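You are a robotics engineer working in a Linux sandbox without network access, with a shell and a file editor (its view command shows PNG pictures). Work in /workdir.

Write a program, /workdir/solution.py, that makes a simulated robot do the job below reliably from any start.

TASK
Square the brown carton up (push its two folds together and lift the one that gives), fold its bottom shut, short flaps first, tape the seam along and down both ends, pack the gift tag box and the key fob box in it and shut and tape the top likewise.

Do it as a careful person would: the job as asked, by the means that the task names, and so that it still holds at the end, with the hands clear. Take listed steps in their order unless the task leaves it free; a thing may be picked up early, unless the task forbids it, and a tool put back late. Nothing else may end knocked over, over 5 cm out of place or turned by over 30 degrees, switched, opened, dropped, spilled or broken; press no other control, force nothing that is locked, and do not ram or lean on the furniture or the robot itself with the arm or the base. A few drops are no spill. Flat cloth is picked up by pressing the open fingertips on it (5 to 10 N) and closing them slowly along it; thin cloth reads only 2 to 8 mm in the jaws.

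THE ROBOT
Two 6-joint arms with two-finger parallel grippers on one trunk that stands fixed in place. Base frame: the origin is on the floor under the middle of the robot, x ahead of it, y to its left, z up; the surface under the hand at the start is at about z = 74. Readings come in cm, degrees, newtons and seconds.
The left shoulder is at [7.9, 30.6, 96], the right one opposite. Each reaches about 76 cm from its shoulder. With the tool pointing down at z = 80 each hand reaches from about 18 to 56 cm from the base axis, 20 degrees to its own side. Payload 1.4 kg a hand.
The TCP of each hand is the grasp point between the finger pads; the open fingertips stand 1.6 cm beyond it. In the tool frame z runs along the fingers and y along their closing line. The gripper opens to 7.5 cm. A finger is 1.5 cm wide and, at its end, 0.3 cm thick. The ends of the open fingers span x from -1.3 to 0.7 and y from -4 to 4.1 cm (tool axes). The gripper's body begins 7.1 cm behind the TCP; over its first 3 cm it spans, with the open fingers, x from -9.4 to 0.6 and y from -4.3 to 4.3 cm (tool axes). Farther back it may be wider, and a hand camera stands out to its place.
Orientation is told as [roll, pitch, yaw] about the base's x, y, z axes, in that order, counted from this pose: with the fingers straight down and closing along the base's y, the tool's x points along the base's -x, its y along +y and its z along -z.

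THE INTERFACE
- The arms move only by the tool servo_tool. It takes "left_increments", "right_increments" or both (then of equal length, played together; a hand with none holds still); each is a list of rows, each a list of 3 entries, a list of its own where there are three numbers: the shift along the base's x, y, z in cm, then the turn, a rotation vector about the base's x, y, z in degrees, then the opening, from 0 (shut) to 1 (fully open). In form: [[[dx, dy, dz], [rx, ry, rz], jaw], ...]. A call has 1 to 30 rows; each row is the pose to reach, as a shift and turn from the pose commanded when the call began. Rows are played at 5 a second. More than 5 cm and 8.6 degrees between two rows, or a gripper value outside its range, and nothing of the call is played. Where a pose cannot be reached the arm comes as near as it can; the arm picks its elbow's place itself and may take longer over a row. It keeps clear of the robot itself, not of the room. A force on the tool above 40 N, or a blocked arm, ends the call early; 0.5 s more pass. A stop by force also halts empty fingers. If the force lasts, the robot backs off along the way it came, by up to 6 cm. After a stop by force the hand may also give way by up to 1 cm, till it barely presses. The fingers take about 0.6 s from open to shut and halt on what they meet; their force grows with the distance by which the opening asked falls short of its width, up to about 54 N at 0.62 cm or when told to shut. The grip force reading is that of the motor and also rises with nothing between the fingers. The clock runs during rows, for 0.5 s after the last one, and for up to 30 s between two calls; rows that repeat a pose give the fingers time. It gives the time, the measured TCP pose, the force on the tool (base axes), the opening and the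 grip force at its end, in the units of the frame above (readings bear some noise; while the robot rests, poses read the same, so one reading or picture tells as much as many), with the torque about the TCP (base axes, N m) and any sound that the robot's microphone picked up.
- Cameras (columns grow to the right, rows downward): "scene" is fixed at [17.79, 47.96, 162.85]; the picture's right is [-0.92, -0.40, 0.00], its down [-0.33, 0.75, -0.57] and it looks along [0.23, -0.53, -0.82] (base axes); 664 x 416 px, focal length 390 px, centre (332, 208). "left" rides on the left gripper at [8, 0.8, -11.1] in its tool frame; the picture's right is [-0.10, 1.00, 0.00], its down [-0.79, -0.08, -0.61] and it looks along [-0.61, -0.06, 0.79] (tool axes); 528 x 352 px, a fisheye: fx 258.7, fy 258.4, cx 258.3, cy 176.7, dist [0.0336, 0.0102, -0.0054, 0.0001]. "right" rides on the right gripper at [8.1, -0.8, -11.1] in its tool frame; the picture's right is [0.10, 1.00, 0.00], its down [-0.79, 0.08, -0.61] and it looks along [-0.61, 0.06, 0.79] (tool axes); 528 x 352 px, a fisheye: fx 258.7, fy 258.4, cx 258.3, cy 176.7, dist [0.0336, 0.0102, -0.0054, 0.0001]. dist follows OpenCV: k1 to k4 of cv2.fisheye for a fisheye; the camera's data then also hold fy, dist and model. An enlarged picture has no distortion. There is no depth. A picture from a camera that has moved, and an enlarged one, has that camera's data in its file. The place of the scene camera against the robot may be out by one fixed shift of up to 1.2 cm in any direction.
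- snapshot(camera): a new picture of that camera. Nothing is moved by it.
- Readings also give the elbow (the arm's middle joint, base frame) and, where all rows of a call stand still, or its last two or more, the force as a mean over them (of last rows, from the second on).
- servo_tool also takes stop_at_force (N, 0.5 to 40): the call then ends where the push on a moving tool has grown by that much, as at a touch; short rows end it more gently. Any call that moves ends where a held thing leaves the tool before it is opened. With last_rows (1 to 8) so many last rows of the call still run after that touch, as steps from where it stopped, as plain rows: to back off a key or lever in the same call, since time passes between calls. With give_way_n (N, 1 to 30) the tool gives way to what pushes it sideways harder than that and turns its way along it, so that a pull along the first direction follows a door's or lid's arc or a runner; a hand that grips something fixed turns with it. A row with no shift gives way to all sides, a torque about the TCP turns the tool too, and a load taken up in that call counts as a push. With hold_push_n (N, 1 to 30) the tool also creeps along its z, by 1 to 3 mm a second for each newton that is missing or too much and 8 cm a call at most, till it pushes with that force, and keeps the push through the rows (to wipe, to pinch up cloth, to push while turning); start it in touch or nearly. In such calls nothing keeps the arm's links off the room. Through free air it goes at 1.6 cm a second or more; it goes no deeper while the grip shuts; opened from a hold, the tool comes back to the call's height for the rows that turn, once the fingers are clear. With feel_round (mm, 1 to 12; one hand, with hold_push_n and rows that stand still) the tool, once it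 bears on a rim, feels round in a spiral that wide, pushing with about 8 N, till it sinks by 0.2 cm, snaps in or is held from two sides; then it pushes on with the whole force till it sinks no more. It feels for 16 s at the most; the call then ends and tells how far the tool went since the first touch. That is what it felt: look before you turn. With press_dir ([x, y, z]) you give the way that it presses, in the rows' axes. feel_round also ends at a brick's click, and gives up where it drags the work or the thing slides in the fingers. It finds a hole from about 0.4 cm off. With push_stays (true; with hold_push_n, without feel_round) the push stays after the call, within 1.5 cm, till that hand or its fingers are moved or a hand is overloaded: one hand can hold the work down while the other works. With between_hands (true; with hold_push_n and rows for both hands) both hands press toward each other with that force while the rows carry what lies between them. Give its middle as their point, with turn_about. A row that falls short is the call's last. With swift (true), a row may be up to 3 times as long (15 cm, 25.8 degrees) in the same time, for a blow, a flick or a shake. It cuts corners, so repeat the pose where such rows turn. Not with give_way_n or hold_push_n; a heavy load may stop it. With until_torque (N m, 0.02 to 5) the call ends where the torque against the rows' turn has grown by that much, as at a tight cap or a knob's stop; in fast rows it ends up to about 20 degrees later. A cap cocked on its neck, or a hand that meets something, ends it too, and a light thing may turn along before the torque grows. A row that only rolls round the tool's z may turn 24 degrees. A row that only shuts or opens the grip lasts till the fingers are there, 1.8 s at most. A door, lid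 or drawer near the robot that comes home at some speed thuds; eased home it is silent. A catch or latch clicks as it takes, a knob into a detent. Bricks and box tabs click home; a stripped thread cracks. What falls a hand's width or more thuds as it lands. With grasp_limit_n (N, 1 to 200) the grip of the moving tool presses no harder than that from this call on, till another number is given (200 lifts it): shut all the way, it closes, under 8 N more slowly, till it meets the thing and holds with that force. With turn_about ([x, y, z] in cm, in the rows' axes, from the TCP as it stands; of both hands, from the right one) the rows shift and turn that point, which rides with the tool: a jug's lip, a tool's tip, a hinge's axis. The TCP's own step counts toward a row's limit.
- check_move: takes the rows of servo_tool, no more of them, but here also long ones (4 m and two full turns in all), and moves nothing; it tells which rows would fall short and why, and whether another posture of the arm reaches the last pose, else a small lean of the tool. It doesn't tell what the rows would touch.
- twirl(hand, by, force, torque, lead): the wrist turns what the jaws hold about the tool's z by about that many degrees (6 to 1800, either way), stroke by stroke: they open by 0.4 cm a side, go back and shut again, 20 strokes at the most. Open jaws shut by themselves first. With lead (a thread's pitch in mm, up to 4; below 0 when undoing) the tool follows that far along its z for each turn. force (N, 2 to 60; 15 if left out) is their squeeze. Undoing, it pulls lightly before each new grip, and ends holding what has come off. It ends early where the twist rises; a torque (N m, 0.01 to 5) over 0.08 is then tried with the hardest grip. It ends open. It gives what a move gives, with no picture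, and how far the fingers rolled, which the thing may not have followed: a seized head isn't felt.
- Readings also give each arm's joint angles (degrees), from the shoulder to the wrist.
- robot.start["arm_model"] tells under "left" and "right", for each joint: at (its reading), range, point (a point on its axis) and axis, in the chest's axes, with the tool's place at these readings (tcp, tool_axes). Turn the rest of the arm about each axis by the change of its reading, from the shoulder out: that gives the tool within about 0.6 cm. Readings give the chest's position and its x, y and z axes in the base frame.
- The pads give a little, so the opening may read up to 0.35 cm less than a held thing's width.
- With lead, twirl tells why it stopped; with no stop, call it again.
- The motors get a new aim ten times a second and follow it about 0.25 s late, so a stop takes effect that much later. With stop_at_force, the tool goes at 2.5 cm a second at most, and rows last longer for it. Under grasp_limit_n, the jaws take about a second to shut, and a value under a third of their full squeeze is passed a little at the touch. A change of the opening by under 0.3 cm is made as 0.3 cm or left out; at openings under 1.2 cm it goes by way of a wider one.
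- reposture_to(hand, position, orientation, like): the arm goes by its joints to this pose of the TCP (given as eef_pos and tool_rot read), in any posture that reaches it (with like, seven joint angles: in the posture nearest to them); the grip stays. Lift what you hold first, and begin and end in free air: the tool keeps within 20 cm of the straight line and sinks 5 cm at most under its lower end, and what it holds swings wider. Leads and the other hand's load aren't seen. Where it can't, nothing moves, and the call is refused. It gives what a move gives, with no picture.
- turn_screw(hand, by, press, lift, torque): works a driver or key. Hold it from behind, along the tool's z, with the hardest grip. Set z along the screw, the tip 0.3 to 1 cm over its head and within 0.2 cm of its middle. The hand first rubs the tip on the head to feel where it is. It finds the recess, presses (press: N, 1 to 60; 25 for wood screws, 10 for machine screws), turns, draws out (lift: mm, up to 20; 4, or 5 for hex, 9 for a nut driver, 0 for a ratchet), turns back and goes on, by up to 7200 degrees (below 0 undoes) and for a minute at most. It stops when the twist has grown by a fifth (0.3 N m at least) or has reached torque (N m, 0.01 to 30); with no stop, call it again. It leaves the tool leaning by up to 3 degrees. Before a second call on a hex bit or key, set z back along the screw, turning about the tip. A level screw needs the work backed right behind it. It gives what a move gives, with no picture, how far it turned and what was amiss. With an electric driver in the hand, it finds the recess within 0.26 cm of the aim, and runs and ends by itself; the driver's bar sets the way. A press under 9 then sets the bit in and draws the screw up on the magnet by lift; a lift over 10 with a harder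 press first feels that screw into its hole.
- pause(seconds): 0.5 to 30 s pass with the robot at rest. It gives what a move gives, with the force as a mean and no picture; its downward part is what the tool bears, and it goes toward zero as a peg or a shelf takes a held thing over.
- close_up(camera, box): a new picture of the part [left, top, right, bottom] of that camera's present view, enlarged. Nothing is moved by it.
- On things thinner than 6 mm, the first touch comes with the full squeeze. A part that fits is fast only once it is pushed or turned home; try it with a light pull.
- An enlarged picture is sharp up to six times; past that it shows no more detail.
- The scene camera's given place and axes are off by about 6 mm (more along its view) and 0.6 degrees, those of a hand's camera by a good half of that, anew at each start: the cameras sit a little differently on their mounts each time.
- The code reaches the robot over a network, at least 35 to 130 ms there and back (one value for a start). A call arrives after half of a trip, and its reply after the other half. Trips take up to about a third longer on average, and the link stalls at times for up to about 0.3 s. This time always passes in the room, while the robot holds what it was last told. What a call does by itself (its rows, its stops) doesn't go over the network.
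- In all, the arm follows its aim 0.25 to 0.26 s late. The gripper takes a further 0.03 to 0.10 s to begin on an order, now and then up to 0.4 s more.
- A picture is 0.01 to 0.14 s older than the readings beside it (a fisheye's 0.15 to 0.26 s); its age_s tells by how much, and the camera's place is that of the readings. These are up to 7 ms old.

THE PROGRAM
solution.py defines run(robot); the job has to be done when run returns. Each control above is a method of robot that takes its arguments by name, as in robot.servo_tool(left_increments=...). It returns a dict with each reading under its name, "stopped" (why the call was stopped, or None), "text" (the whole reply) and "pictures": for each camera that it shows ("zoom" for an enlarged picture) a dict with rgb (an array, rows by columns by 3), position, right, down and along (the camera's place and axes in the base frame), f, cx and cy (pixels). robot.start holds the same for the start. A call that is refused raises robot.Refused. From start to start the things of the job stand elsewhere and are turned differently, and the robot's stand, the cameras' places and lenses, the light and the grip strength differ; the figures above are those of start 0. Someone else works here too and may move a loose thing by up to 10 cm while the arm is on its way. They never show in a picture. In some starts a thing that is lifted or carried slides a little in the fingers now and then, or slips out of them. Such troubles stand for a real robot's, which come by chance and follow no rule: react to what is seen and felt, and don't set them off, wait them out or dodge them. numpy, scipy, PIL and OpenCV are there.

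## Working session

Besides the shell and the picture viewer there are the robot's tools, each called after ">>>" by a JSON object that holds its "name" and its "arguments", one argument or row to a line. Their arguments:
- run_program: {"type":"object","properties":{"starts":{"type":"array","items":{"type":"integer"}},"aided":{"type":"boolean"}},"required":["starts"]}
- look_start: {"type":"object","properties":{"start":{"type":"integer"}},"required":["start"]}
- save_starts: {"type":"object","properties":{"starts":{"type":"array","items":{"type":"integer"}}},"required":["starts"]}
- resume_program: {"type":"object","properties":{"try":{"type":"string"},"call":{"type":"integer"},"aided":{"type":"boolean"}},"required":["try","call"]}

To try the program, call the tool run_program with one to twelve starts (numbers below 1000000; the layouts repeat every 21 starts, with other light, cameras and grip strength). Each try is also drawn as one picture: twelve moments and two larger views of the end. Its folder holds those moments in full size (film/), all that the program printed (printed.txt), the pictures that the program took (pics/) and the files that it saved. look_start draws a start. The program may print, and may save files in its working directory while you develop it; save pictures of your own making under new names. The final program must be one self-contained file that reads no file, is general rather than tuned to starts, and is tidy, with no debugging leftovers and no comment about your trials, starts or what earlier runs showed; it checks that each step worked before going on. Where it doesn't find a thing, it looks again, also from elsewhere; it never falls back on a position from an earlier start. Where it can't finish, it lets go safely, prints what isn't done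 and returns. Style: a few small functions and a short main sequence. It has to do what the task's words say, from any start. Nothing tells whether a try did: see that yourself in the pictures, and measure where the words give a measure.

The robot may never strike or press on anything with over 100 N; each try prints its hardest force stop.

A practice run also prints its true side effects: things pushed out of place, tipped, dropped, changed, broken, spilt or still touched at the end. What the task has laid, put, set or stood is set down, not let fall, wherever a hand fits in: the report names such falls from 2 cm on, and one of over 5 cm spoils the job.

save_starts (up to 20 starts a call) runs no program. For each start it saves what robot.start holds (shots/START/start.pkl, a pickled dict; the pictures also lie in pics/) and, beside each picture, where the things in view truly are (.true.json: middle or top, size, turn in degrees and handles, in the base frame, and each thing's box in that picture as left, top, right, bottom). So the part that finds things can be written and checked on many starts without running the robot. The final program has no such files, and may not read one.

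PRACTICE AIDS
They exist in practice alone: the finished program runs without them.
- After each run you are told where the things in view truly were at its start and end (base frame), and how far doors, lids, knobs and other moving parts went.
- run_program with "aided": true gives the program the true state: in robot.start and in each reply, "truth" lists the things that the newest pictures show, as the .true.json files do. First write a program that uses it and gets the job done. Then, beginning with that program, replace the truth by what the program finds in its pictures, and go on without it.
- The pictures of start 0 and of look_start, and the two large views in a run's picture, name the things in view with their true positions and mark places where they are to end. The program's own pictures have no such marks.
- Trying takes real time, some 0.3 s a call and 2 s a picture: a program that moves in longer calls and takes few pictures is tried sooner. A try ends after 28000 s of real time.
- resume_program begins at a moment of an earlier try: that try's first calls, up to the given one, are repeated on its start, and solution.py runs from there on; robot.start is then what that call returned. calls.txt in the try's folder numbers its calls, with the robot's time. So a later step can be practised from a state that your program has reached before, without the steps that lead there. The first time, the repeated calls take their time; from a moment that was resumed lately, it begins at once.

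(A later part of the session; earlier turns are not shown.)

```bash
cd /workdir; ls; wc -l prog/*; cat b.sh; cat dev/hook.py
```

```text
b.sh
dev
dry.py
dry2.sh
exp
fit2.py
fit3.py
fitcam.py
last.sh
lg.sh
mk.sh
mont.py
pic.py
pics
pr.sh
prog
reg.sh
rs.sh
runs
shots
sm.sh
solution.py
src
start0
td.py
tmp
  286 prog/a_model.py
  231 prog/b_rig.py
  269 prog/c_see.py
  130 prog/d_handle.py
  459 prog/e_carton.py
   83 prog/f_main.py
 1458 total
#!/bin/bash
# b.sh [hook.py ...] : solution.py = prog/*.py + hooks
cd /workdir; cat prog/*.py > solution.py
for f in "$@"; do cat "$f" >> solution.py; done
python3 -m pyflakes solution.py 2>/dev/null; python3 -c "compile(open('solution.py').read(),'s','exec')"


# ================= dev hook
import sys, pickle, zlib
np.set_printoptions(precision=1, suppress=True, linewidth=200)
D = dict(n=0, seen={}, shots=[], states={}, last={}, theta=2, recs=[], rig=None, t=0, fit=None)
NAMES = {"F": "brown carton", "R": "brown carton right wall", "B": "brown carton back wall", "L": "brown carton left wall"}
for _s, _n in (("F", "front"), ("R", "right"), ("B", "back"), ("L", "left")):
    NAMES[_s + "BF"], NAMES[_s + "TF"] = f"brown carton {_n} bottom flap", f"brown carton {_n} top flap"
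def panels(theta, flaps):
    u, w, n = np.eye(3); s = u * cos(theta) + n * sin(theta); L = -11 * u + n * CARD / 2; out = []
    for name, a, e, ln, hh, inward in (("F", L, u, 22, 5.05, n), ("R", L + 22 * u, s, 15, 4.7, np.cross(s, w)), ("B", L + 15 * s, u, 22, 5.05, -n), ("L", L, s, 15, 4.7, -np.cross(s, w))):
        mid = a + e * ln / 2 - inward * CARD / 2; out.append((name, mid))
        for end, sg in (("B", -1), ("T", 1)):
            f = flaps.get(name + end + "F", 0); out.append((name + end + "F", mid + sg * w * hh + (sg * w * cos(f) + inward * sin(f)) * 3.8))
    return out
def true_carton(S=None):
    S = S or D["seen"]; now = lambda k: S[NAMES[k]]["now"]
    th = [now(k) if k != "B" else 180 - now(k) for k in "LRB" if NAMES[k] in S]
    theta = D["theta"] = th[0] if th else D["theta"]
    flaps = {k: now(k) for k in NAMES if len(k) == 3 and NAMES[k] in S}
    B = panels(theta, flaps); mid = np.mean([b[1] for b in B if len(b[0]) == 1], 0)
    M = np.array([b[1] - mid for b in B if NAMES[b[0]] in S]); P = np.array([S[NAMES[b[0]]]["centre"] for b in B if NAMES[b[0]] in S])
    if len(P) < 3: return None
    A = Rotation.align_vectors(P - P.mean(0), M - M.mean(0))[0].as_matrix()
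    return P.mean(0) - A @ M.mean(0), A, theta, flaps
def true_pose(thing):
    S = D["seen"]
    if thing.colour == "brown":
        t = true_carton()
        if t is None: return None, ""
        c, A, th, fl = t; up = np.abs(A[2]).argmax()
        return vec(*c[:2], bearing(A[:, 1 if up == 0 else 0])), f"z{c[2]:.1f} tilt{np.degrees(np.arccos(min(1,abs(A[2, up])))):.0f} th{th:.0f} " + " ".join(f"{k[:2]}{v:.0f}" for k, v in fl.items() if abs(v) > 3)
    t = S.get({"tape gun": "blue tape gun"}.get(thing.name, thing.name))
    if t is None: return None, ""
    return (vec(*t["handles"][0][:2], t["yaw"]), "") if thing.colour == "blue" else (vec(*t["centre"][:2], t["yaw"] + 90), f"z{t['centre'][2]:.1f}")
def where(k=2):
    f, N = sys._getframe(1), []
    while f:
        if f.f_code.co_name[0] not in "<_" and f.f_code.co_name != "print" and f.f_code.co_name not in ("call", "play", "move", "both", "roll", "run", "go", "where", "log", "recognise", "tell", "seat"): N.append(f.f_code.co_name)
        if f.f_code.co_name == "run": break
        f = f.f_back
    return "<".join(N[:k])
LOG, _print, MAX_TROUBLE = open("log.txt", "w"), print, 9
def log(*a): _print(f"[{D['n']} {D['t']:.0f}s]", *a, file=LOG, flush=True)
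def print(*a):
    log(*a); _print(f"[{D['n']}]", *a); D["troubles"] = D.get("troubles", 0) + (a[0] == "Trouble:")
    if D["troubles"] > MAX_TROUBLE: raise Abort
class Abort(BaseException): pass
def tell(thing, tag=""):
    p, info = true_pose(thing)
    if p is None: return log(tag, thing.name, thing.pose, "no truth")
    e = thing.pose - p; e[2] = wrap(e[2], period=180)
    log(tag, thing.name.split()[1], thing.pose, "err", e, info)
def state(rig):
    return dict(arms=[(a.errors, a.order, a.give, a.jaw, a.mount, a.held and a.held.name, a.grasp) for a in rig.arms], casts=[list(a.casts) for a in rig.arms], n=D["n"], extra={k: v for k, v in vars(rig).items() if isinstance(v, (int, float, np.ndarray, bool))},
                things={t.name: (t.pose.copy(), tuple(t.form) if isinstance(t.form, Form) else None, t in rig.things, getattr(t, "home", None)) for t in (rig.carton, rig.tags, rig.fobs, rig.gun)})
def restore(rig, S):
    T = {t.name: t for t in rig.things}; D["n"] = S["n"]; vars(rig).update(S.get("extra", {}))
    for a, s in zip(rig.arms, S["arms"]): a.errors, a.order, a.give, a.jaw, a.mount, held, a.grasp = s; a.held = T.get(held)
    for a, c in zip(rig.arms, S.get("casts", ())): a.casts = c
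    for name, (pose, form, there, home) in S["things"].items():
        t = T[name]; t.pose = pose; t.home = home
        if form: t.form = Form(*form)
        if not there: rig.things.remove(t)
class _Robot:
    def __init__(s, r): s.r, s.start, s.Refused = r, r.start, r.Refused
    def __getattr__(s, name):
        def _f(**k):
            rig = D["rig"]
            if rig: D["states"][D["n"]] = pickle.dumps(state(rig))
            D["n"] += 1
            try: r = getattr(s.r, name)(**k)
            except s.Refused as e: log("REFUSED", where(), e); raise
            D["t"] = r.get("t", D["t"])
            if r.get("truth"): D["seen"] = {t["name"]: t for t in r["truth"]}
            if r.get("stopped"): log("STOP", where(), r["stopped"])
            for l in r["text"].splitlines():
                if l.startswith("heard:") or "out of reach" in l: log(where(), l[:150])
            if rig:
                for t in (rig.tags, rig.fobs, rig.gun):
                    p = true_pose(t)[0]
                    if p is not None:
                        if t.name in D["last"] and length(p[:2] - D["last"][t.name][:2]) > 1.5 and t not in (rig.left.held, rig.right.held): log("MOVED", t.name, D["last"][t.name], p, where())
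                        D["last"][t.name] = p
            if name == "snapshot" and k["camera"] != "scene":
                D["shots"].append((k["camera"], r["pictures"][k["camera"]], {**{a: b for a, b in rig.reading.items() if a not in ("pictures", "truth")}, "errors": (rig.left.errors.copy(), rig.right.errors.copy()), "seen": D["seen"], "n": D["n"]}))
            return r
        return _f
_look, _recognise, _best_fit, _calibrate, _run, _move = Arm.look, recognise, best_fit, calibrate, run, Rig.move
def look(arm):
    v = _look(arm); v.index = len(D["shots"]) - 1; return v
Arm.look = look
def best_fit(*a):
    f = _best_fit(*a); D["fit"].append(f); return f
def recognise(thing, views, forms=(), *a, **k):
    D["fit"] = []; before = thing.pose.copy(); D["recs"].append((D["n"], thing.name, before, [tuple(f) for f in forms or [thing.form] if isinstance(f, Form)], [v.index for v in views], a, k, where()))
    ok = _recognise(thing, views, forms, *a, **k); f = max(D["fit"], key=worth)
    tell(thing, f"{'' if ok else 'NOT FOUND '}{where()} #{len(D['recs']) - 1} {f.count}/{f.share:.2f} d{length((thing.pose - before)[:2]):.1f} " + (f.form[0][:2] + ",".join(f"{x:.0f}" for x in f.form[1:5]) if isinstance(f.form, Form) and f.form != FLAT else ""))
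    return ok
_fetch_gun, _lay_back = fetch_gun, lay_back
def _inhand(arm):
    t = D["seen"].get("blue tape gun"); F = held_frame(arm); return t and (F.of(vec(*t["centre"])), F.of(vec(*t["handles"][0])))
def fetch_gun(rig):
    s = _fetch_gun(rig); log("  seat %.2f" % s, _inhand(rig.right)); return s
def calibrate(rig, count):
    s = _calibrate(rig, count); tell(rig.carton, f"calib {s:.2f} L{rig.left.errors[:9]} R{rig.right.errors[:9]}"); return s
def move(rig, ways, *a, **k):
    _move(rig, ways, *a, **k); w = where(1)
    if w == "run_tape" and rig.right in ways:
        C, a = seam(rig.carton), rig.right; p, R = a.pose(); G = R @ a.grasp[1].T; r = held_frame(a)(*ROLLER)
        log("  roller", C.of(r), "push", a.push(r, [(p + G @ (rig.gun.balance - a.grasp[0]), -Z * rig.gun.weight)]) @ C.axes, "axis", np.degrees(G[:, 2] @ C.axes)[::2], "slope %.0f" % np.degrees(np.arctan2(-G[2, 0], -G[:, 0] @ C.U)), "slack %.0f" % a.slack(ways[a]), true_pose(rig.carton)[0], true_pose(rig.carton)[1][:14])
    elif any(x in w for x in VERBOSE):
        t = true_pose(rig.carton)
        log(" ", w, *[f"{arm.name[0]} miss{arm.pose()[0] - g[-1].p}" for arm, g in ways.items()], t[0], t[1])
Rig.move = move
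VERBOSE = ("slide", "push_folds", "tumble", "centre", "short", "crease", "drag", "shut_flaps", "run_tape", "lower_in")
RESUME, ONLY = None, None
class _Rig(Rig):
    def __init__(s, robot):
        if RESUME and not robot.start.get("pictures", {}).keys() >= {"left", "right"}:
            robot.start = {**robot.start, "pictures": {h: dict(position=NONE, right=X, down=Y, along=Z) for h in ("left", "right")}}
        super().__init__(robot); D["rig"] = s
        if RESUME: restore(s, pickle.loads(RESUME))
Rig = _Rig
def run(robot):
    r = _Robot(robot); D["seen"] = {t["name"]: t for t in robot.start.get("truth", [])}
    if ONLY: STEPS[:] = ONLY
    STEPS[:] = [(n, (lambda rig, n=n, f=f: (log("=====", n), f(rig)))) for n, f in STEPS]
    try: _run(r)
    except Abort: pass
    finally:
        pickle.dump((robot.start, D["shots"], D["seen"], D["recs"]), open("data.pkl", "wb")); pickle.dump(D["states"], open("states.pkl", "wb"))
```

```bash
cd /workdir; cat prog/e_carton.py
```

```text
# ---------------------------------------------------------------- squaring the carton and turning it over

SQUARING, MIDDLE, CREASING = vec(39, -7.5, -90), vec(42.5, -1, 90), vec(51.5, -19.5, 97.5)
TAPING, STAGING, GUN_REST = vec(45.2, -2.2, 163), vec(43, 21, 0), vec(47, -46, -102)
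TUBES = [Form("lying", 72), Form("lying", 40)]


def slide(rig, goal, spots):
    """Presses on the flat carton, with each arm at its spot along it, and drags it to the goal."""
    def press(arm, pose, lift=0, push=NONE):
        heading = bearing(Frame(start)(spots[arm], 0, 0) - arm.shoulder) + pose[2] - start[2]
        return fingertip(Frame(pose, 1.2 + lift)(spots[arm], 0, 0), aim(heading, 16), .7, push)

    def drag(arm):
        pull = unit(press(arm, goal).p - press(arm, start).p) * 2.2
        return [press(arm, start), press(arm, start, 0, -6 * Z),
                *(press(arm, pose, 0, pull - 6 * Z) for pose in between(start, goal)),
                press(arm, goal, 0, -6 * Z), press(arm, goal), press(arm, goal, 4)]
    start = rig.carton.pose
    rig.travel({arm: press(arm, start, 7) for arm in spots})
    confirm(rig.carton, spots)
    rig.move({arm: drag(arm) for arm in spots})
    rig.carton.pose = goal


def lay_out(rig, distance, angle):
    """Lays the flat carton in the middle, as nearly as that."""
    carton = rig.carton
    for _ in tries("lay the carton in the middle", lambda: near(carton.pose, SQUARING, distance, angle), 5):
        with careful(rig):
            if length(carton.pose[:2] - SQUARING[:2]) > 5:
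                rig.left.travel(rig.left.home)
                slide(rig, vec(*SQUARING[:2], carton.pose[2]), {rig.right: 0})
            else:
                slide(rig, SQUARING, {rig.left: -13, rig.right: 13})
        find(carton, rig.arms)


def leaning(arm, C, tip, lean=35, push=NONE):
    """Shut fingers that lean outward, with their flat side toward a fold."""
    return fingertip(tip, rot(C.V, -arm.side * lean) @ aim(C.azimuth + 90, 0), 0, push)


def meet_folds(rig, C, height):
    """Sets the left tip on the table at the left fold, and the right one that much higher at the right fold."""
    def beside(arm, gap, z, push=0):
        return leaning(arm, C, C(-arm.side * (HALF_LENGTH + HALF_WIDTH + gap), 0, level[arm] + z), push=-Z * push)
    level = dict.fromkeys(rig.arms, 0.0)
    rig.travel({arm: beside(arm, 1.7, 9) for arm in rig.arms})
    confirm(rig.carton, rig.arms)
    rig.both(beside, (1.7, 1.5), step=2)
    rig.both(beside, (1.7, 0), (1.7, 0, 5), step=.5)
    wanted = {rig.left: rig.left.tip()[2] + .1, rig.right: rig.right.tip()[2] + height}
    level = {arm: z - TABLE for arm, z in wanted.items()}
    rig.both(beside, (1.7, .4), (1.7, 0), step=.5)
    for gap in np.linspace(1.5, -.6, 12):
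        rig.both(beside, (gap, 0))
        level = {arm: level[arm] + .7 * (z - arm.tip()[2]) for arm, z in wanted.items()}


def push_folds(rig, height):
    """Pushes the folds together, lifts the right one and leads it past the upright, as the card springs back."""
    def arc(arm, angle, force, left_lean=35, right_lean=35, radius=15):
        tip = hinge + (C.U * cos(angle) + Z * sin(angle)) * radius
        push = unit(tip - foot) * force
        return leaning(arm, C, foot, left_lean, push - 2 * Z) if arm.side > 0 else leaning(arm, C, tip, right_lean, -push)
    C = Frame(rig.carton.pose)
    meet_folds(rig, C, height)
    foot, hinge, pace = rig.left.tip(), rig.right.tip() - C.U * 15, {"step": .7, "turn": 4}
    rig.both(arc, (0, 6), (5, 15), **pace)
    rig.both(arc, (5, 22), **pace)
    rig.both(arc, (8, 18), (12, 8, 35, 31), (18, 6, 35, 27), (30, 5, 35, 20), **pace)
    if abs(length(rig.right.tip() - rig.left.tip() + foot - hinge) - 15) > .6:
        rig.both(arc, (15, 4), (0, 2), **pace)
        raise Failed("the fold doesn't give")
    rig.both(arc, (45, 4, 35, 15), (60, 3, 35, 10), (75, 3, 40, 10), (90, 3, 45, 10),
             *((angle, 0, 58, angle / 3 - 20, 14.3) for angle in (90, 100, 110, 120, 130, 138)), **pace)
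    rig.call("pause", seconds=12)
    rig.both(arc, *((angle, 0, 58, max(10, angle / 3 - 20), 14.3) for angle in range(130, 50, -10)), step=1.2)
    rig.move({rig.left: [leaning(rig.left, C, foot - C.U * 3 + Z * z, 58) for z in (1, 6)],
              rig.right: [arc(rig.right, angle, 0, 58, 10, 16.5) for angle in (55, 50)]}, step=1.5)
    rig.carton.pose, rig.carton.form = vec(*C(-5.7, 0, 0)[:2], C.azimuth), TUBES[0]


def square_up(rig):
    carton = rig.carton
    for attempt in tries("square the carton up", lambda: carton.form.shear > 45):
        check(carton.form == FLAT, "the carton is only half open")
        lay_out(rig, 1.5, 3.5)
        with careful(rig):
            push_folds(rig, (.75, .8, .68, .78)[attempt])
        find(carton, rig.arms, [*TUBES, FLAT])


Quarter = namedtuple("Quarter", "across beyond half below ahead way jaw stagger start end")
# The line between the hands: its angle to the carton and how far beyond the middle it lies, so that gravity helps;
# half the carton's width along it; how far below and ahead of it the edge is that must clear the table; the way
# round; the opening; how much higher the left hand is, which shears an open tube till all fingertips bear on it;
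# and where the line is before and after.
QUARTERS = {
    "lying": Quarter(0, 0, HALF_LENGTH, HALF_WIDTH + CARD, HALF_HEIGHT + FLAP, 1, .85, 1.4, vec(40, -2.5, 90), MIDDLE),
    "standing": Quarter(90, 3.8, HALF_WIDTH, 12, HALF_LENGTH + 4.15, -1, .2, 0, vec(49, -2, 90), vec(44, -2, 90)),
    "on end": Quarter(90, 3.8, HALF_WIDTH, HALF_LENGTH + CARD, HALF_HEIGHT + 4.1, -1, .2, 0, vec(47.2, -2, 90),
                      vec(44.5, -2, 90))}


def shifted(pose, u, v):
    return vec(*Frame(pose)(u, v, 0)[:2], pose[2])


def squeeze_line(carton, quarter):
    return shifted((*carton.pose[:2], wrap(carton.pose[2] + quarter.across, 90, 180)), 0, -quarter.beyond)


def clamping(arm, quarter, F, turned, pitch, tilt, gap, force):
    """The two fingertips of a hand on a wall of the carton, when it has turned that far, or a gap off it."""
    tip = F(arm.side * (quarter.half + CARD + gap), 0, 0) + rot(F.U, turned) @ Z * quarter.stagger * (arm.side > 0)
    R = rot(F.U, pitch) @ aim(F.azimuth + 90 + 90 * arm.side, tilt)
    return Goal(tip - R @ vec(-.6, 0, 1.6), R, quarter.jaw, [(tip, F.U * arm.side * force)])


def centre(rig, quarter):
    """Takes the carton between both hands, as level as they can be, and slides it straight in front of the robot."""
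    def way(arm, tilt, pitch):
        stages = [(start, 4, 0), (start, 1, 0), *((pose, 0, 6.5) for pose in between(start, end)), (end, 0, 0), (end, 4, 0)]
        return [clamping(arm, quarter, Frame(pose, quarter.below + .5), 0, pitch, tilt, *stage) for pose, *stage in stages]

    def best_way(arm):
        options = (way(arm, *hold) for hold in product((77, 68, 55, 40), pitches))
        return max(options, key=lambda goals: min(2, arm.slack(goals), 2 * arm.room(goals, quarter.jaw, carton).min()))
    carton, start, end = rig.carton, squeeze_line(rig.carton, quarter), quarter.start
    pitches = (-45, -30) if quarter.stagger else (10, -13, -35)
    ways = {arm: best_way(arm) for arm in rig.arms}
    rig.travel({arm: way[0] for arm, way in ways.items()})
    confirm(carton, rig.arms)
    rig.move(ways, step=.8)
    carton.pose = vec(*shifted(end, 0, quarter.beyond)[:2], carton.pose[2] + end[2] - start[2])


def tumbling(arm, quarter):
    """The way of one hand as the two squeeze the carton and give it a quarter turn about the line between them."""
    def clamp(twist, share, lift, gap, force):
        height = quarter.below * cos(90 * share) + quarter.ahead * sin(90 * share) + lift
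        F, pitch = Frame(start + (end - start) * share, height), twist + quarter.way * (share - .5) * (86 - 5 * gap)
        return clamping(arm, quarter, F, quarter.way * 90 * share, pitch, 76.5 - 3 * gap, gap, force)
    start, end = squeeze_line(arm.rig.carton, quarter), quarter.end
    stages = [(0, 0, 4, 0), (0, 0, 1.5, 0), (0, 0, 0, 7.5), *((share, 1.3, 0, 6) for share in np.linspace(0, 1, 7)),
              (1, -.1, 0, 6), (1, 0, 0, 0), (1, 0, 1, 0), (1, 0, 4, 0)]
    return max(([clamp(twist, *stage) for stage in stages] for twist in range(-39, 4, 3)), key=arm.slack)


def tumble(rig, ways):
    rig.travel({arm: way[0] for arm, way in ways.items()})
    confirm(rig.carton, rig.arms)
    for first, last, step in ((1, 3, .7), (3, 10, .8), (10, 13, .5), (13, 14, 1.5)):
        rig.move({arm: way[first:last] for arm, way in ways.items()}, step=step, turn=4)


def turn_to(rig, form, azimuth):
    """Gives the carton the quarter turn that leads to a form."""
    carton, before = rig.carton, rig.carton.form
    quarter = QUARTERS[before.stance]
    for _ in tries("turn the carton", lambda: carton.form.stance == form.stance, 6):
        with careful(rig):
            ways = {arm: tumbling(arm, quarter) for arm in rig.arms}
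            within_reach = all(arm.slack(way) > 1 for arm, way in ways.items())
            if within_reach and near(squeeze_line(carton, quarter), quarter.start, 3, 8):
                tumble(rig, ways)
                carton.pose, carton.form = vec(*quarter.end[:2], azimuth), form
            else:
                centre(rig, quarter)
        find(carton, rig.arms, [before, form])


# ---------------------------------------------------------------- folding the flaps

Pinch = namedtuple("Pinch", "side tilt deep")
FAR_END, NEAR_END = Pinch(-1, 74, 2.2), Pinch(1, 77, 1.9)


def seam(carton, pose=None):
    """The frame of the seam: U runs along it, at the height of the long flaps' hinges."""
    return Frame(carton.pose if pose is None else pose, carton.form.solids[0].centre[2] + HALF_HEIGHT)


def fold_of(carton, pinch):
    return carton.form.near if pinch.side > 0 else carton.form.far


def pinching(C, pinch, fold, out=0.0, lift=0.0, jaw=None):
    """The left hand on a long flap, reaching in from its end, or that far out beyond its edge."""
    Q = rot(C.U, pinch.side * fold)
    R = Q @ aim(C.azimuth + 180, pinch.tilt)
    on_flap = vec(HALF_LENGTH - .3 - pinch.deep, pinch.side * CARD / 2, 5 + out)
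    return Goal(C(0, pinch.side * HALF_WIDTH, lift) + Q @ C.axes @ on_flap - R @ Z * 1.6, R, jaw)


def take_flap(rig, pinch):
    left, carton, fold = rig.left, rig.carton, fold_of(rig.carton, pinch)
    left.travel(pinching(seam(carton), pinch, fold, out=5, jaw=.5))
    confirm(carton, [left])
    left.move(*(pinching(seam(carton), pinch, fold, out) for out in (4.5, 0)))
    left.grip(0)
    check(.12 < left.gap() < .6, "the flap isn't in the fingers")


def leave_flap(rig, pinch):
    rig.left.grip(.45)
    rig.left.move(pinching(seam(rig.carton), pinch, fold_of(rig.carton, pinch), out=4.5), step=1.5)


def dragging(carton, pinch, goal):
    poses, fold = between(carton.pose, goal), fold_of(carton, pinch)
    return [pinching(seam(carton, pose), pinch, fold, lift=.4) for pose in poses] + [pinching(seam(carton, goal), pinch, fold)]


def drag_by_flap(rig, pinch, goal):
    rig.left.move(*dragging(rig.carton, pinch, goal), step=1.2, turn=5)
    rig.carton.pose = goal.copy()


def place_carton(rig, goal, distance=1.5, angle=4):
    """Slides the open carton to a pose by one of its long flaps."""
    def ease(pinch):
        goals = dragging(carton, pinch, goal)
        return min(rig.left.slack(goals) / 8, rig.left.room(goals, 0, carton).min() / 2, 1)
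    carton = rig.carton
    for _ in tries("put the carton in its place", lambda: near(carton.pose, goal, distance, angle)):
        with careful(rig):
            rig.right.travel(rig.right.home)
            middles = [Pinch(side, tilt, 8) for tilt in (45, 55) for side in (-1, 1)]
            pinch = max([*(middles if carton.form.far < 12 else ()), NEAR_END, FAR_END], key=ease)
            take_flap(rig, pinch)
            drag_by_flap(rig, pinch, goal)
            leave_flap(rig, pinch)
        find(carton, rig.arms)


def on_short_flap(arm, C, fold, radius, tilt, load=1.0, v=0.0):
    """A fingertip on the short flap of the arm's side, pushing as hard as the crease resists."""
    force = load * ((.14 * fold + 2.7) / radius + (fold > 85)) * (fold > 0)
    out, face = Z * cos(fold) - C.U * arm.side * sin(fold), Z * sin(fold) + C.U * arm.side * cos(fold)
    tip = C(arm.side * HALF_LENGTH, v, -CARD) + out * radius + face * CARD
    return fingertip(tip, aim(C.azimuth - 90 - arm.side * (93 - tilt / 4), tilt), 0, -face * force)


def fold_short_flaps(rig, packed):
    """Bends the short flaps far in, so that they stay flat; over the boxes the right one is only held down."""
    def stages(arm, *steps):
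        return [on_short_flap(arm, C, *step, v=2.5 * packed) for step in steps]
    C, held = seam(rig.carton), (95, 5, 32)
    rig.travel({arm: stages(arm, (-35, 9, 55))[0] for arm in rig.arms})
    confirm(rig.carton, rig.arms)
    flat = [(-20, 6.5, 55), (0, 6, 55), (20, 6, 55), (40, 6, 50), (60, 5.5, 45), (90, 5.5, 36)]
    beyond = [(110, 5.5, 30), (135, 5.5, 22), (150, 6, 15), (167, 6.3, 12)]
    back = [(150, 6, 15, .8), (135, 5.5, 22, .6), (110, 5.5, 30, .3), (95, 5, 36, .3)]
    rig.move({rig.left: stages(rig.left, *flat, *beyond),
              rig.right: stages(rig.right, *flat, *([held] * 4 if packed else beyond))})
    rig.call("pause", seconds=1)
    rig.move({rig.left: stages(rig.left, *back), rig.right: stages(rig.right, *([held] * 4 if packed else back))})
    rig.left.move(*stages(rig.left, (85, 5.5, 36, 0), (40, 7, 38, 0), (-10, 11, 45, 0)), step=1.5)
    rig.carton.form = rig.carton.form._replace(short=98)


def crease(rig, pinch, folds):
    """Rolls the pinched flap about its hinge."""
    rig.left.move(*(pinching(seam(rig.carton), pinch, fold) for fold in folds))
    rig.carton.form = rig.carton.form._replace(**{"near" if pinch.side > 0 else "far": folds[-1]})


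def set_crease(rig, pinch):
    """Bends the pinched flap flat, so that it stays leaning in, and tells whether it went all the way."""
    crease(rig, pinch, (45, 60, 72, 85))
    flat = length(rig.left.pose()[0] - pinching(seam(rig.carton), pinch, 85).p) < 2.5
    rig.call("pause", seconds=5)
    crease(rig, pinch, (70, 55, 43))
    return flat


def fold_far_flap(rig, packed):
    """Folds the short flaps in and creases the far flap, which then keeps them down."""
    carton, creased = rig.carton, False
    for _ in tries("fold the short flaps and the far one", lambda: creased and carton.form.far > 25):
        place_carton(rig, MIDDLE, 2, 4)
        with careful(rig):
            if carton.form.short < 80 or packed and carton.form.far < 25:
                fold_short_flaps(rig, packed)
                find(carton, [rig.left], [carton.form, carton.form._replace(short=40)])
                check(carton.form.short > 80, "a short flap has sprung up")
            take_flap(rig, FAR_END)
            crease(rig, FAR_END, (15, 32))
            back_off(rig.right, 9)
            rig.right.travel(rig.right.home)
            drag_by_flap(rig, FAR_END, CREASING)
            creased = set_crease(rig, FAR_END)
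            leave_flap(rig, FAR_END)
        find(carton, rig.arms, [carton.form._replace(far=fold) for fold in (40, 5)])


def fold_near_flap(rig):
    """Creases the near flap, holding it so near its end that the fingers pass the far one."""
    carton, creased = rig.carton, False
    for attempt in tries("crease the near flap", lambda: creased and carton.form.near > 25):
        pinch = NEAR_END._replace(deep=NEAR_END.deep + (0, -.5, .5, -.8)[attempt])
        with careful(rig):
            rig.right.travel(rig.right.home)
            take_flap(rig, pinch)
            drag_by_flap(rig, pinch, CREASING)
            crease(rig, pinch, (15, 30))
            creased = set_crease(rig, pinch)
            if creased:
                drag_by_flap(rig, pinch, TAPING)
            leave_flap(rig, pinch)
        find(carton, rig.arms, [carton.form._replace(near=fold) for fold in (40, 5)])


# ---------------------------------------------------------------- taping and packing

WALL, TOP = HALF_LENGTH + 1.45, 1.5  # where the roller's axis is as it runs on an end wall and on the top


def rolling(gun, grasp, C, u, z, slope, push=NONE):
    """The right hand with the gun's roller at a place of the seam, and its handle at a slope toward U."""
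    frame = Frame(NONE)
    frame.axes = np.column_stack([-C.U * cos(slope) - Z * sin(slope), Z * cos(slope) - C.U * sin(slope), C.V])
    frame.origin = C(u, 0, z) - frame.axes @ ROLLER
    return holding(gun, grasp, frame, (C(u, 0, z), -push))


def taping_grasp(rig):
    """The grasp on the gun's handle that leaves the arm most play at both ends of the carton."""
    def play(grasp):
        ends = (-WALL - 2.5, -4.6, 87), (-WALL, TOP, 87), (WALL, -5.8, 44, -C.U * 6), (WALL + 2.5, -5.5, 44)
        return rig.right.slack([rolling(rig.gun, grasp, C, *end) for end in ends])
    C = seam(rig.carton)
    return max(((vec(3, 0, 2.4), aim(0, tilt, 180)) for tilt in range(0, 19, 3)), key=play)


def astride(C, u, z, gap, push=NONE):
    """The left hand with one fingertip on each long flap."""
    return fingertip(C(u, 0, z), aim(C.azimuth + 180, np.interp(z, (1, 9), (24, 36))), gap / OPENING, push)


def backing(C, z, press=0):
    """A left fingertip on the far part of the top, beside the seam."""
    return fingertip(C(-2.5, -4.8, z), aim(-60, 32), 0, -Z * press)


def shut_flaps(rig):
    """Presses both long flaps down with the left hand, which stays on them."""
    carton, C = rig.carton, seam(rig.carton)
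    rig.right.travel(rig.right.home)
    rig.left.travel(astride(C, 3.5, 10, 7.5))
    confirm(carton, [rig.left])
    stages = (5, 7.5, 0), (3, 7.5, 5), (2, 6.5, 10), (1, 5, 15), (.4, 3, 20)
    rig.left.move(*(astride(seam(carton), 3, z, gap, -Z * force) for z, gap, force in stages), step=.7)
    check(abs(C.of(rig.left.tip())[2]) < 1.2, "the long flaps don't go down")
    find(carton, [rig.right], [carton.form._replace(far=90, near=90)], spans=(4, 4, 14))


def fetch_gun(rig):
    """Brings the gun to the carton's far end, and tells how well it still looks as it did when it was gripped."""
    right, gun, grasp = rig.right, rig.gun, taping_grasp(rig)
    take(right, gun, grasp)
    before = right.look().evidence[gun.colour] > 0
    right.move(holding(gun, grasp, Frame(gun.pose, 5)))
    right.travel(rolling(gun, grasp, seam(rig.carton), -WALL - 2.5, -4.4, 87))
    after = (right.look().evidence[gun.colour] > 0) & (cv2.dilate(np.uint8(before), np.ones((31, 31))) > 0)
    return (before & after).sum() / max((before | after).sum(), 1)


def roll(rig, *stages, step=.5):
    """Leads the gun's roller through stages and tells how often tape was heard coming off the roll."""
    rig.heard.clear()
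    rig.right.move(*(rolling(rig.gun, rig.right.grasp, seam(rig.carton), *stage) for stage in stages), step=step)
    return rig.heard.count("rip")


def run_tape(rig):
    """Rolls the tape up the far end, along the seam and down the near end, while the left hand holds the carton."""
    C, left = seam(rig.carton), rig.left
    inward, down, outward = C.U * 6, -Z * 6.5, -C.U * 7
    farther = roll(rig, (-WALL - .4, -4.4, 87), (-WALL, -4.4, 87, inward)) + roll(rig, (-WALL, 0, 87, inward))
    check(farther, "the tape doesn't take")
    top = roll(rig, (-WALL, .5, 87, inward / 3), (-WALL, 1.5, 87), (-11.4, 2, 87), (-10.4, 1.7, 87), (-10.3, TOP, 87, down))
    check(C.of(held_frame(rig.right)(*ROLLER))[2] > .5, "the roller hasn't come over the far edge")
    top += roll(rig, (-7.5, TOP, 87, down))
    left.move(astride(C, 3.5, -.2, 3, -Z * 8), astride(C, 3.5, -.2, 3), astride(C, 4.5, 1.5, 3), astride(C, 14, 4, 3))
    left.travel(fingertip(C(12, -22, 10), aim(-60, 35)))
    top += roll(rig, (-3, TOP, 76, down), (4, TOP, 50, down), (10.2, TOP, 44, down))
    left.travel(backing(C, 3))
    left.move(*(backing(C, .3, press) for press in (0, 20)), step=.8)
    roll(rig, (10.3, TOP, 44), (11.8, 1.7, 44), (WALL + .6, .8, 44), (WALL + .8, -.4, 44), (WALL + .5, -1.1, 44))
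    nearer = roll(rig, (WALL, -1.1, 44, outward)) + roll(rig, (WALL, -5.2, 44, outward))
    roll(rig, (WALL, -4.8, 44), (WALL + 2.5, -5, 44), step=.8)
    left.move(*(backing(C, z) for z in (.3, 3)))
    left.travel(left.home)
    roll(rig, (WALL + 5, -4, 60), (WALL + 8, -1, 75), (WALL + 8, 4, 75), step=1.2)
    return farther >= 2 and top >= 9 and nearer >= 2


def shows_tape(view, carton):
    """Whether the seam is more strongly coloured than the card on both sides of it."""
    C, saturation = seam(carton), cv2.cvtColor(view.rgb, cv2.COLOR_RGB2HSV)[..., 1]
    lines = np.array([np.linspace(C(-9, v, CARD), C(9, v, CARD), 10) for v in (0, -5, 5)])
    middle, *sides = np.median(sample(saturation, view.project(lines)), axis=1)
    return middle > 1.35 * max(sides)


def tape_shut(rig):
    """Shuts the long flaps and tapes them."""
    carton, heard, seen = rig.carton, False, False
    shut, ajar = carton.form._replace(far=90, near=90), carton.form
    for attempt in tries("tape the seam", lambda: heard and seen, 5):
        if min(carton.form.far, carton.form.near) < 75:
            place_carton(rig, TAPING, 2, 6)
        with careful(rig):
            shut_flaps(rig)
            check(fetch_gun(rig) >= (.85, .85, .7, .5, 0)[attempt], "the tape gun has slid in the fingers")
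            heard = run_tape(rig)
            lay_back(rig.right)
        find(rig.gun, [rig.right], spans=(11, 11, 100))
        relocate(rig, rig.gun, [rig.right], [GUN_REST], tolerance=4)
        seen = any(shows_tape(view, carton) for view in find(carton, rig.arms, [shut, ajar]))
        if seen:
            carton.form = shut


def lower_in(rig, box, grasp, v, way):
    """Lifts the held box over the flaps and sets it in the carton; the way has (u, height, lean, pitch)."""
    def at(u, height, lean, pitch):
        frame = Frame((*C(u, v, 0)[:2], C.azimuth - 90), height)
        frame.axes = rot(C.V, lean) @ rot(C.U, -pitch) @ frame.axes
        return frame
    left, C = rig.left, Frame(rig.carton.pose)
    frames = [Frame(box.pose, 3), at(20, 12, 0, 6), at(19, 22, 0, 14), at(*way[0])]
    left.move(*(holding(box, grasp, frame) for frame in frames), step=2)
    left.move(*(holding(box, grasp, at(*stage)) for stage in way[1:]), grasping(grasp, at(*way[-1])), step=.8)
    check(abs(left.gap() - box.width) < .6, f"the {box.name} has slipped")
    check(length(left.pose()[0] - grasping(grasp, at(*way[-1])).p) < 1.6, f"the {box.name} doesn't go in")
    left.held = None
    rig.things.remove(box)
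    left.grip((box.width + .8) / OPENING)
    left.move(*(grasping(grasp, at(*stage)) for stage in way[-2::-1]), step=1.5)


def pack(rig, box, off_centre, tilt, v, way):
    grasp = Z * (box.height + .1) - X * off_centre, aim(0, tilt)
    for _ in tries(f"pack the {box.name}", lambda: box not in rig.things, 3):
        find(box, [rig.left])
        relocate(rig, box, [rig.left], [STAGING], tolerance=3)
        place_carton(rig, MIDDLE, 2, 5)
        box.pose[2] = wrap(box.pose[2], 0, 180)
        with careful(rig):
            take(rig.left, box, grasp)
            lower_in(rig, box, grasp, v, way)
        find(rig.carton, rig.arms)
```

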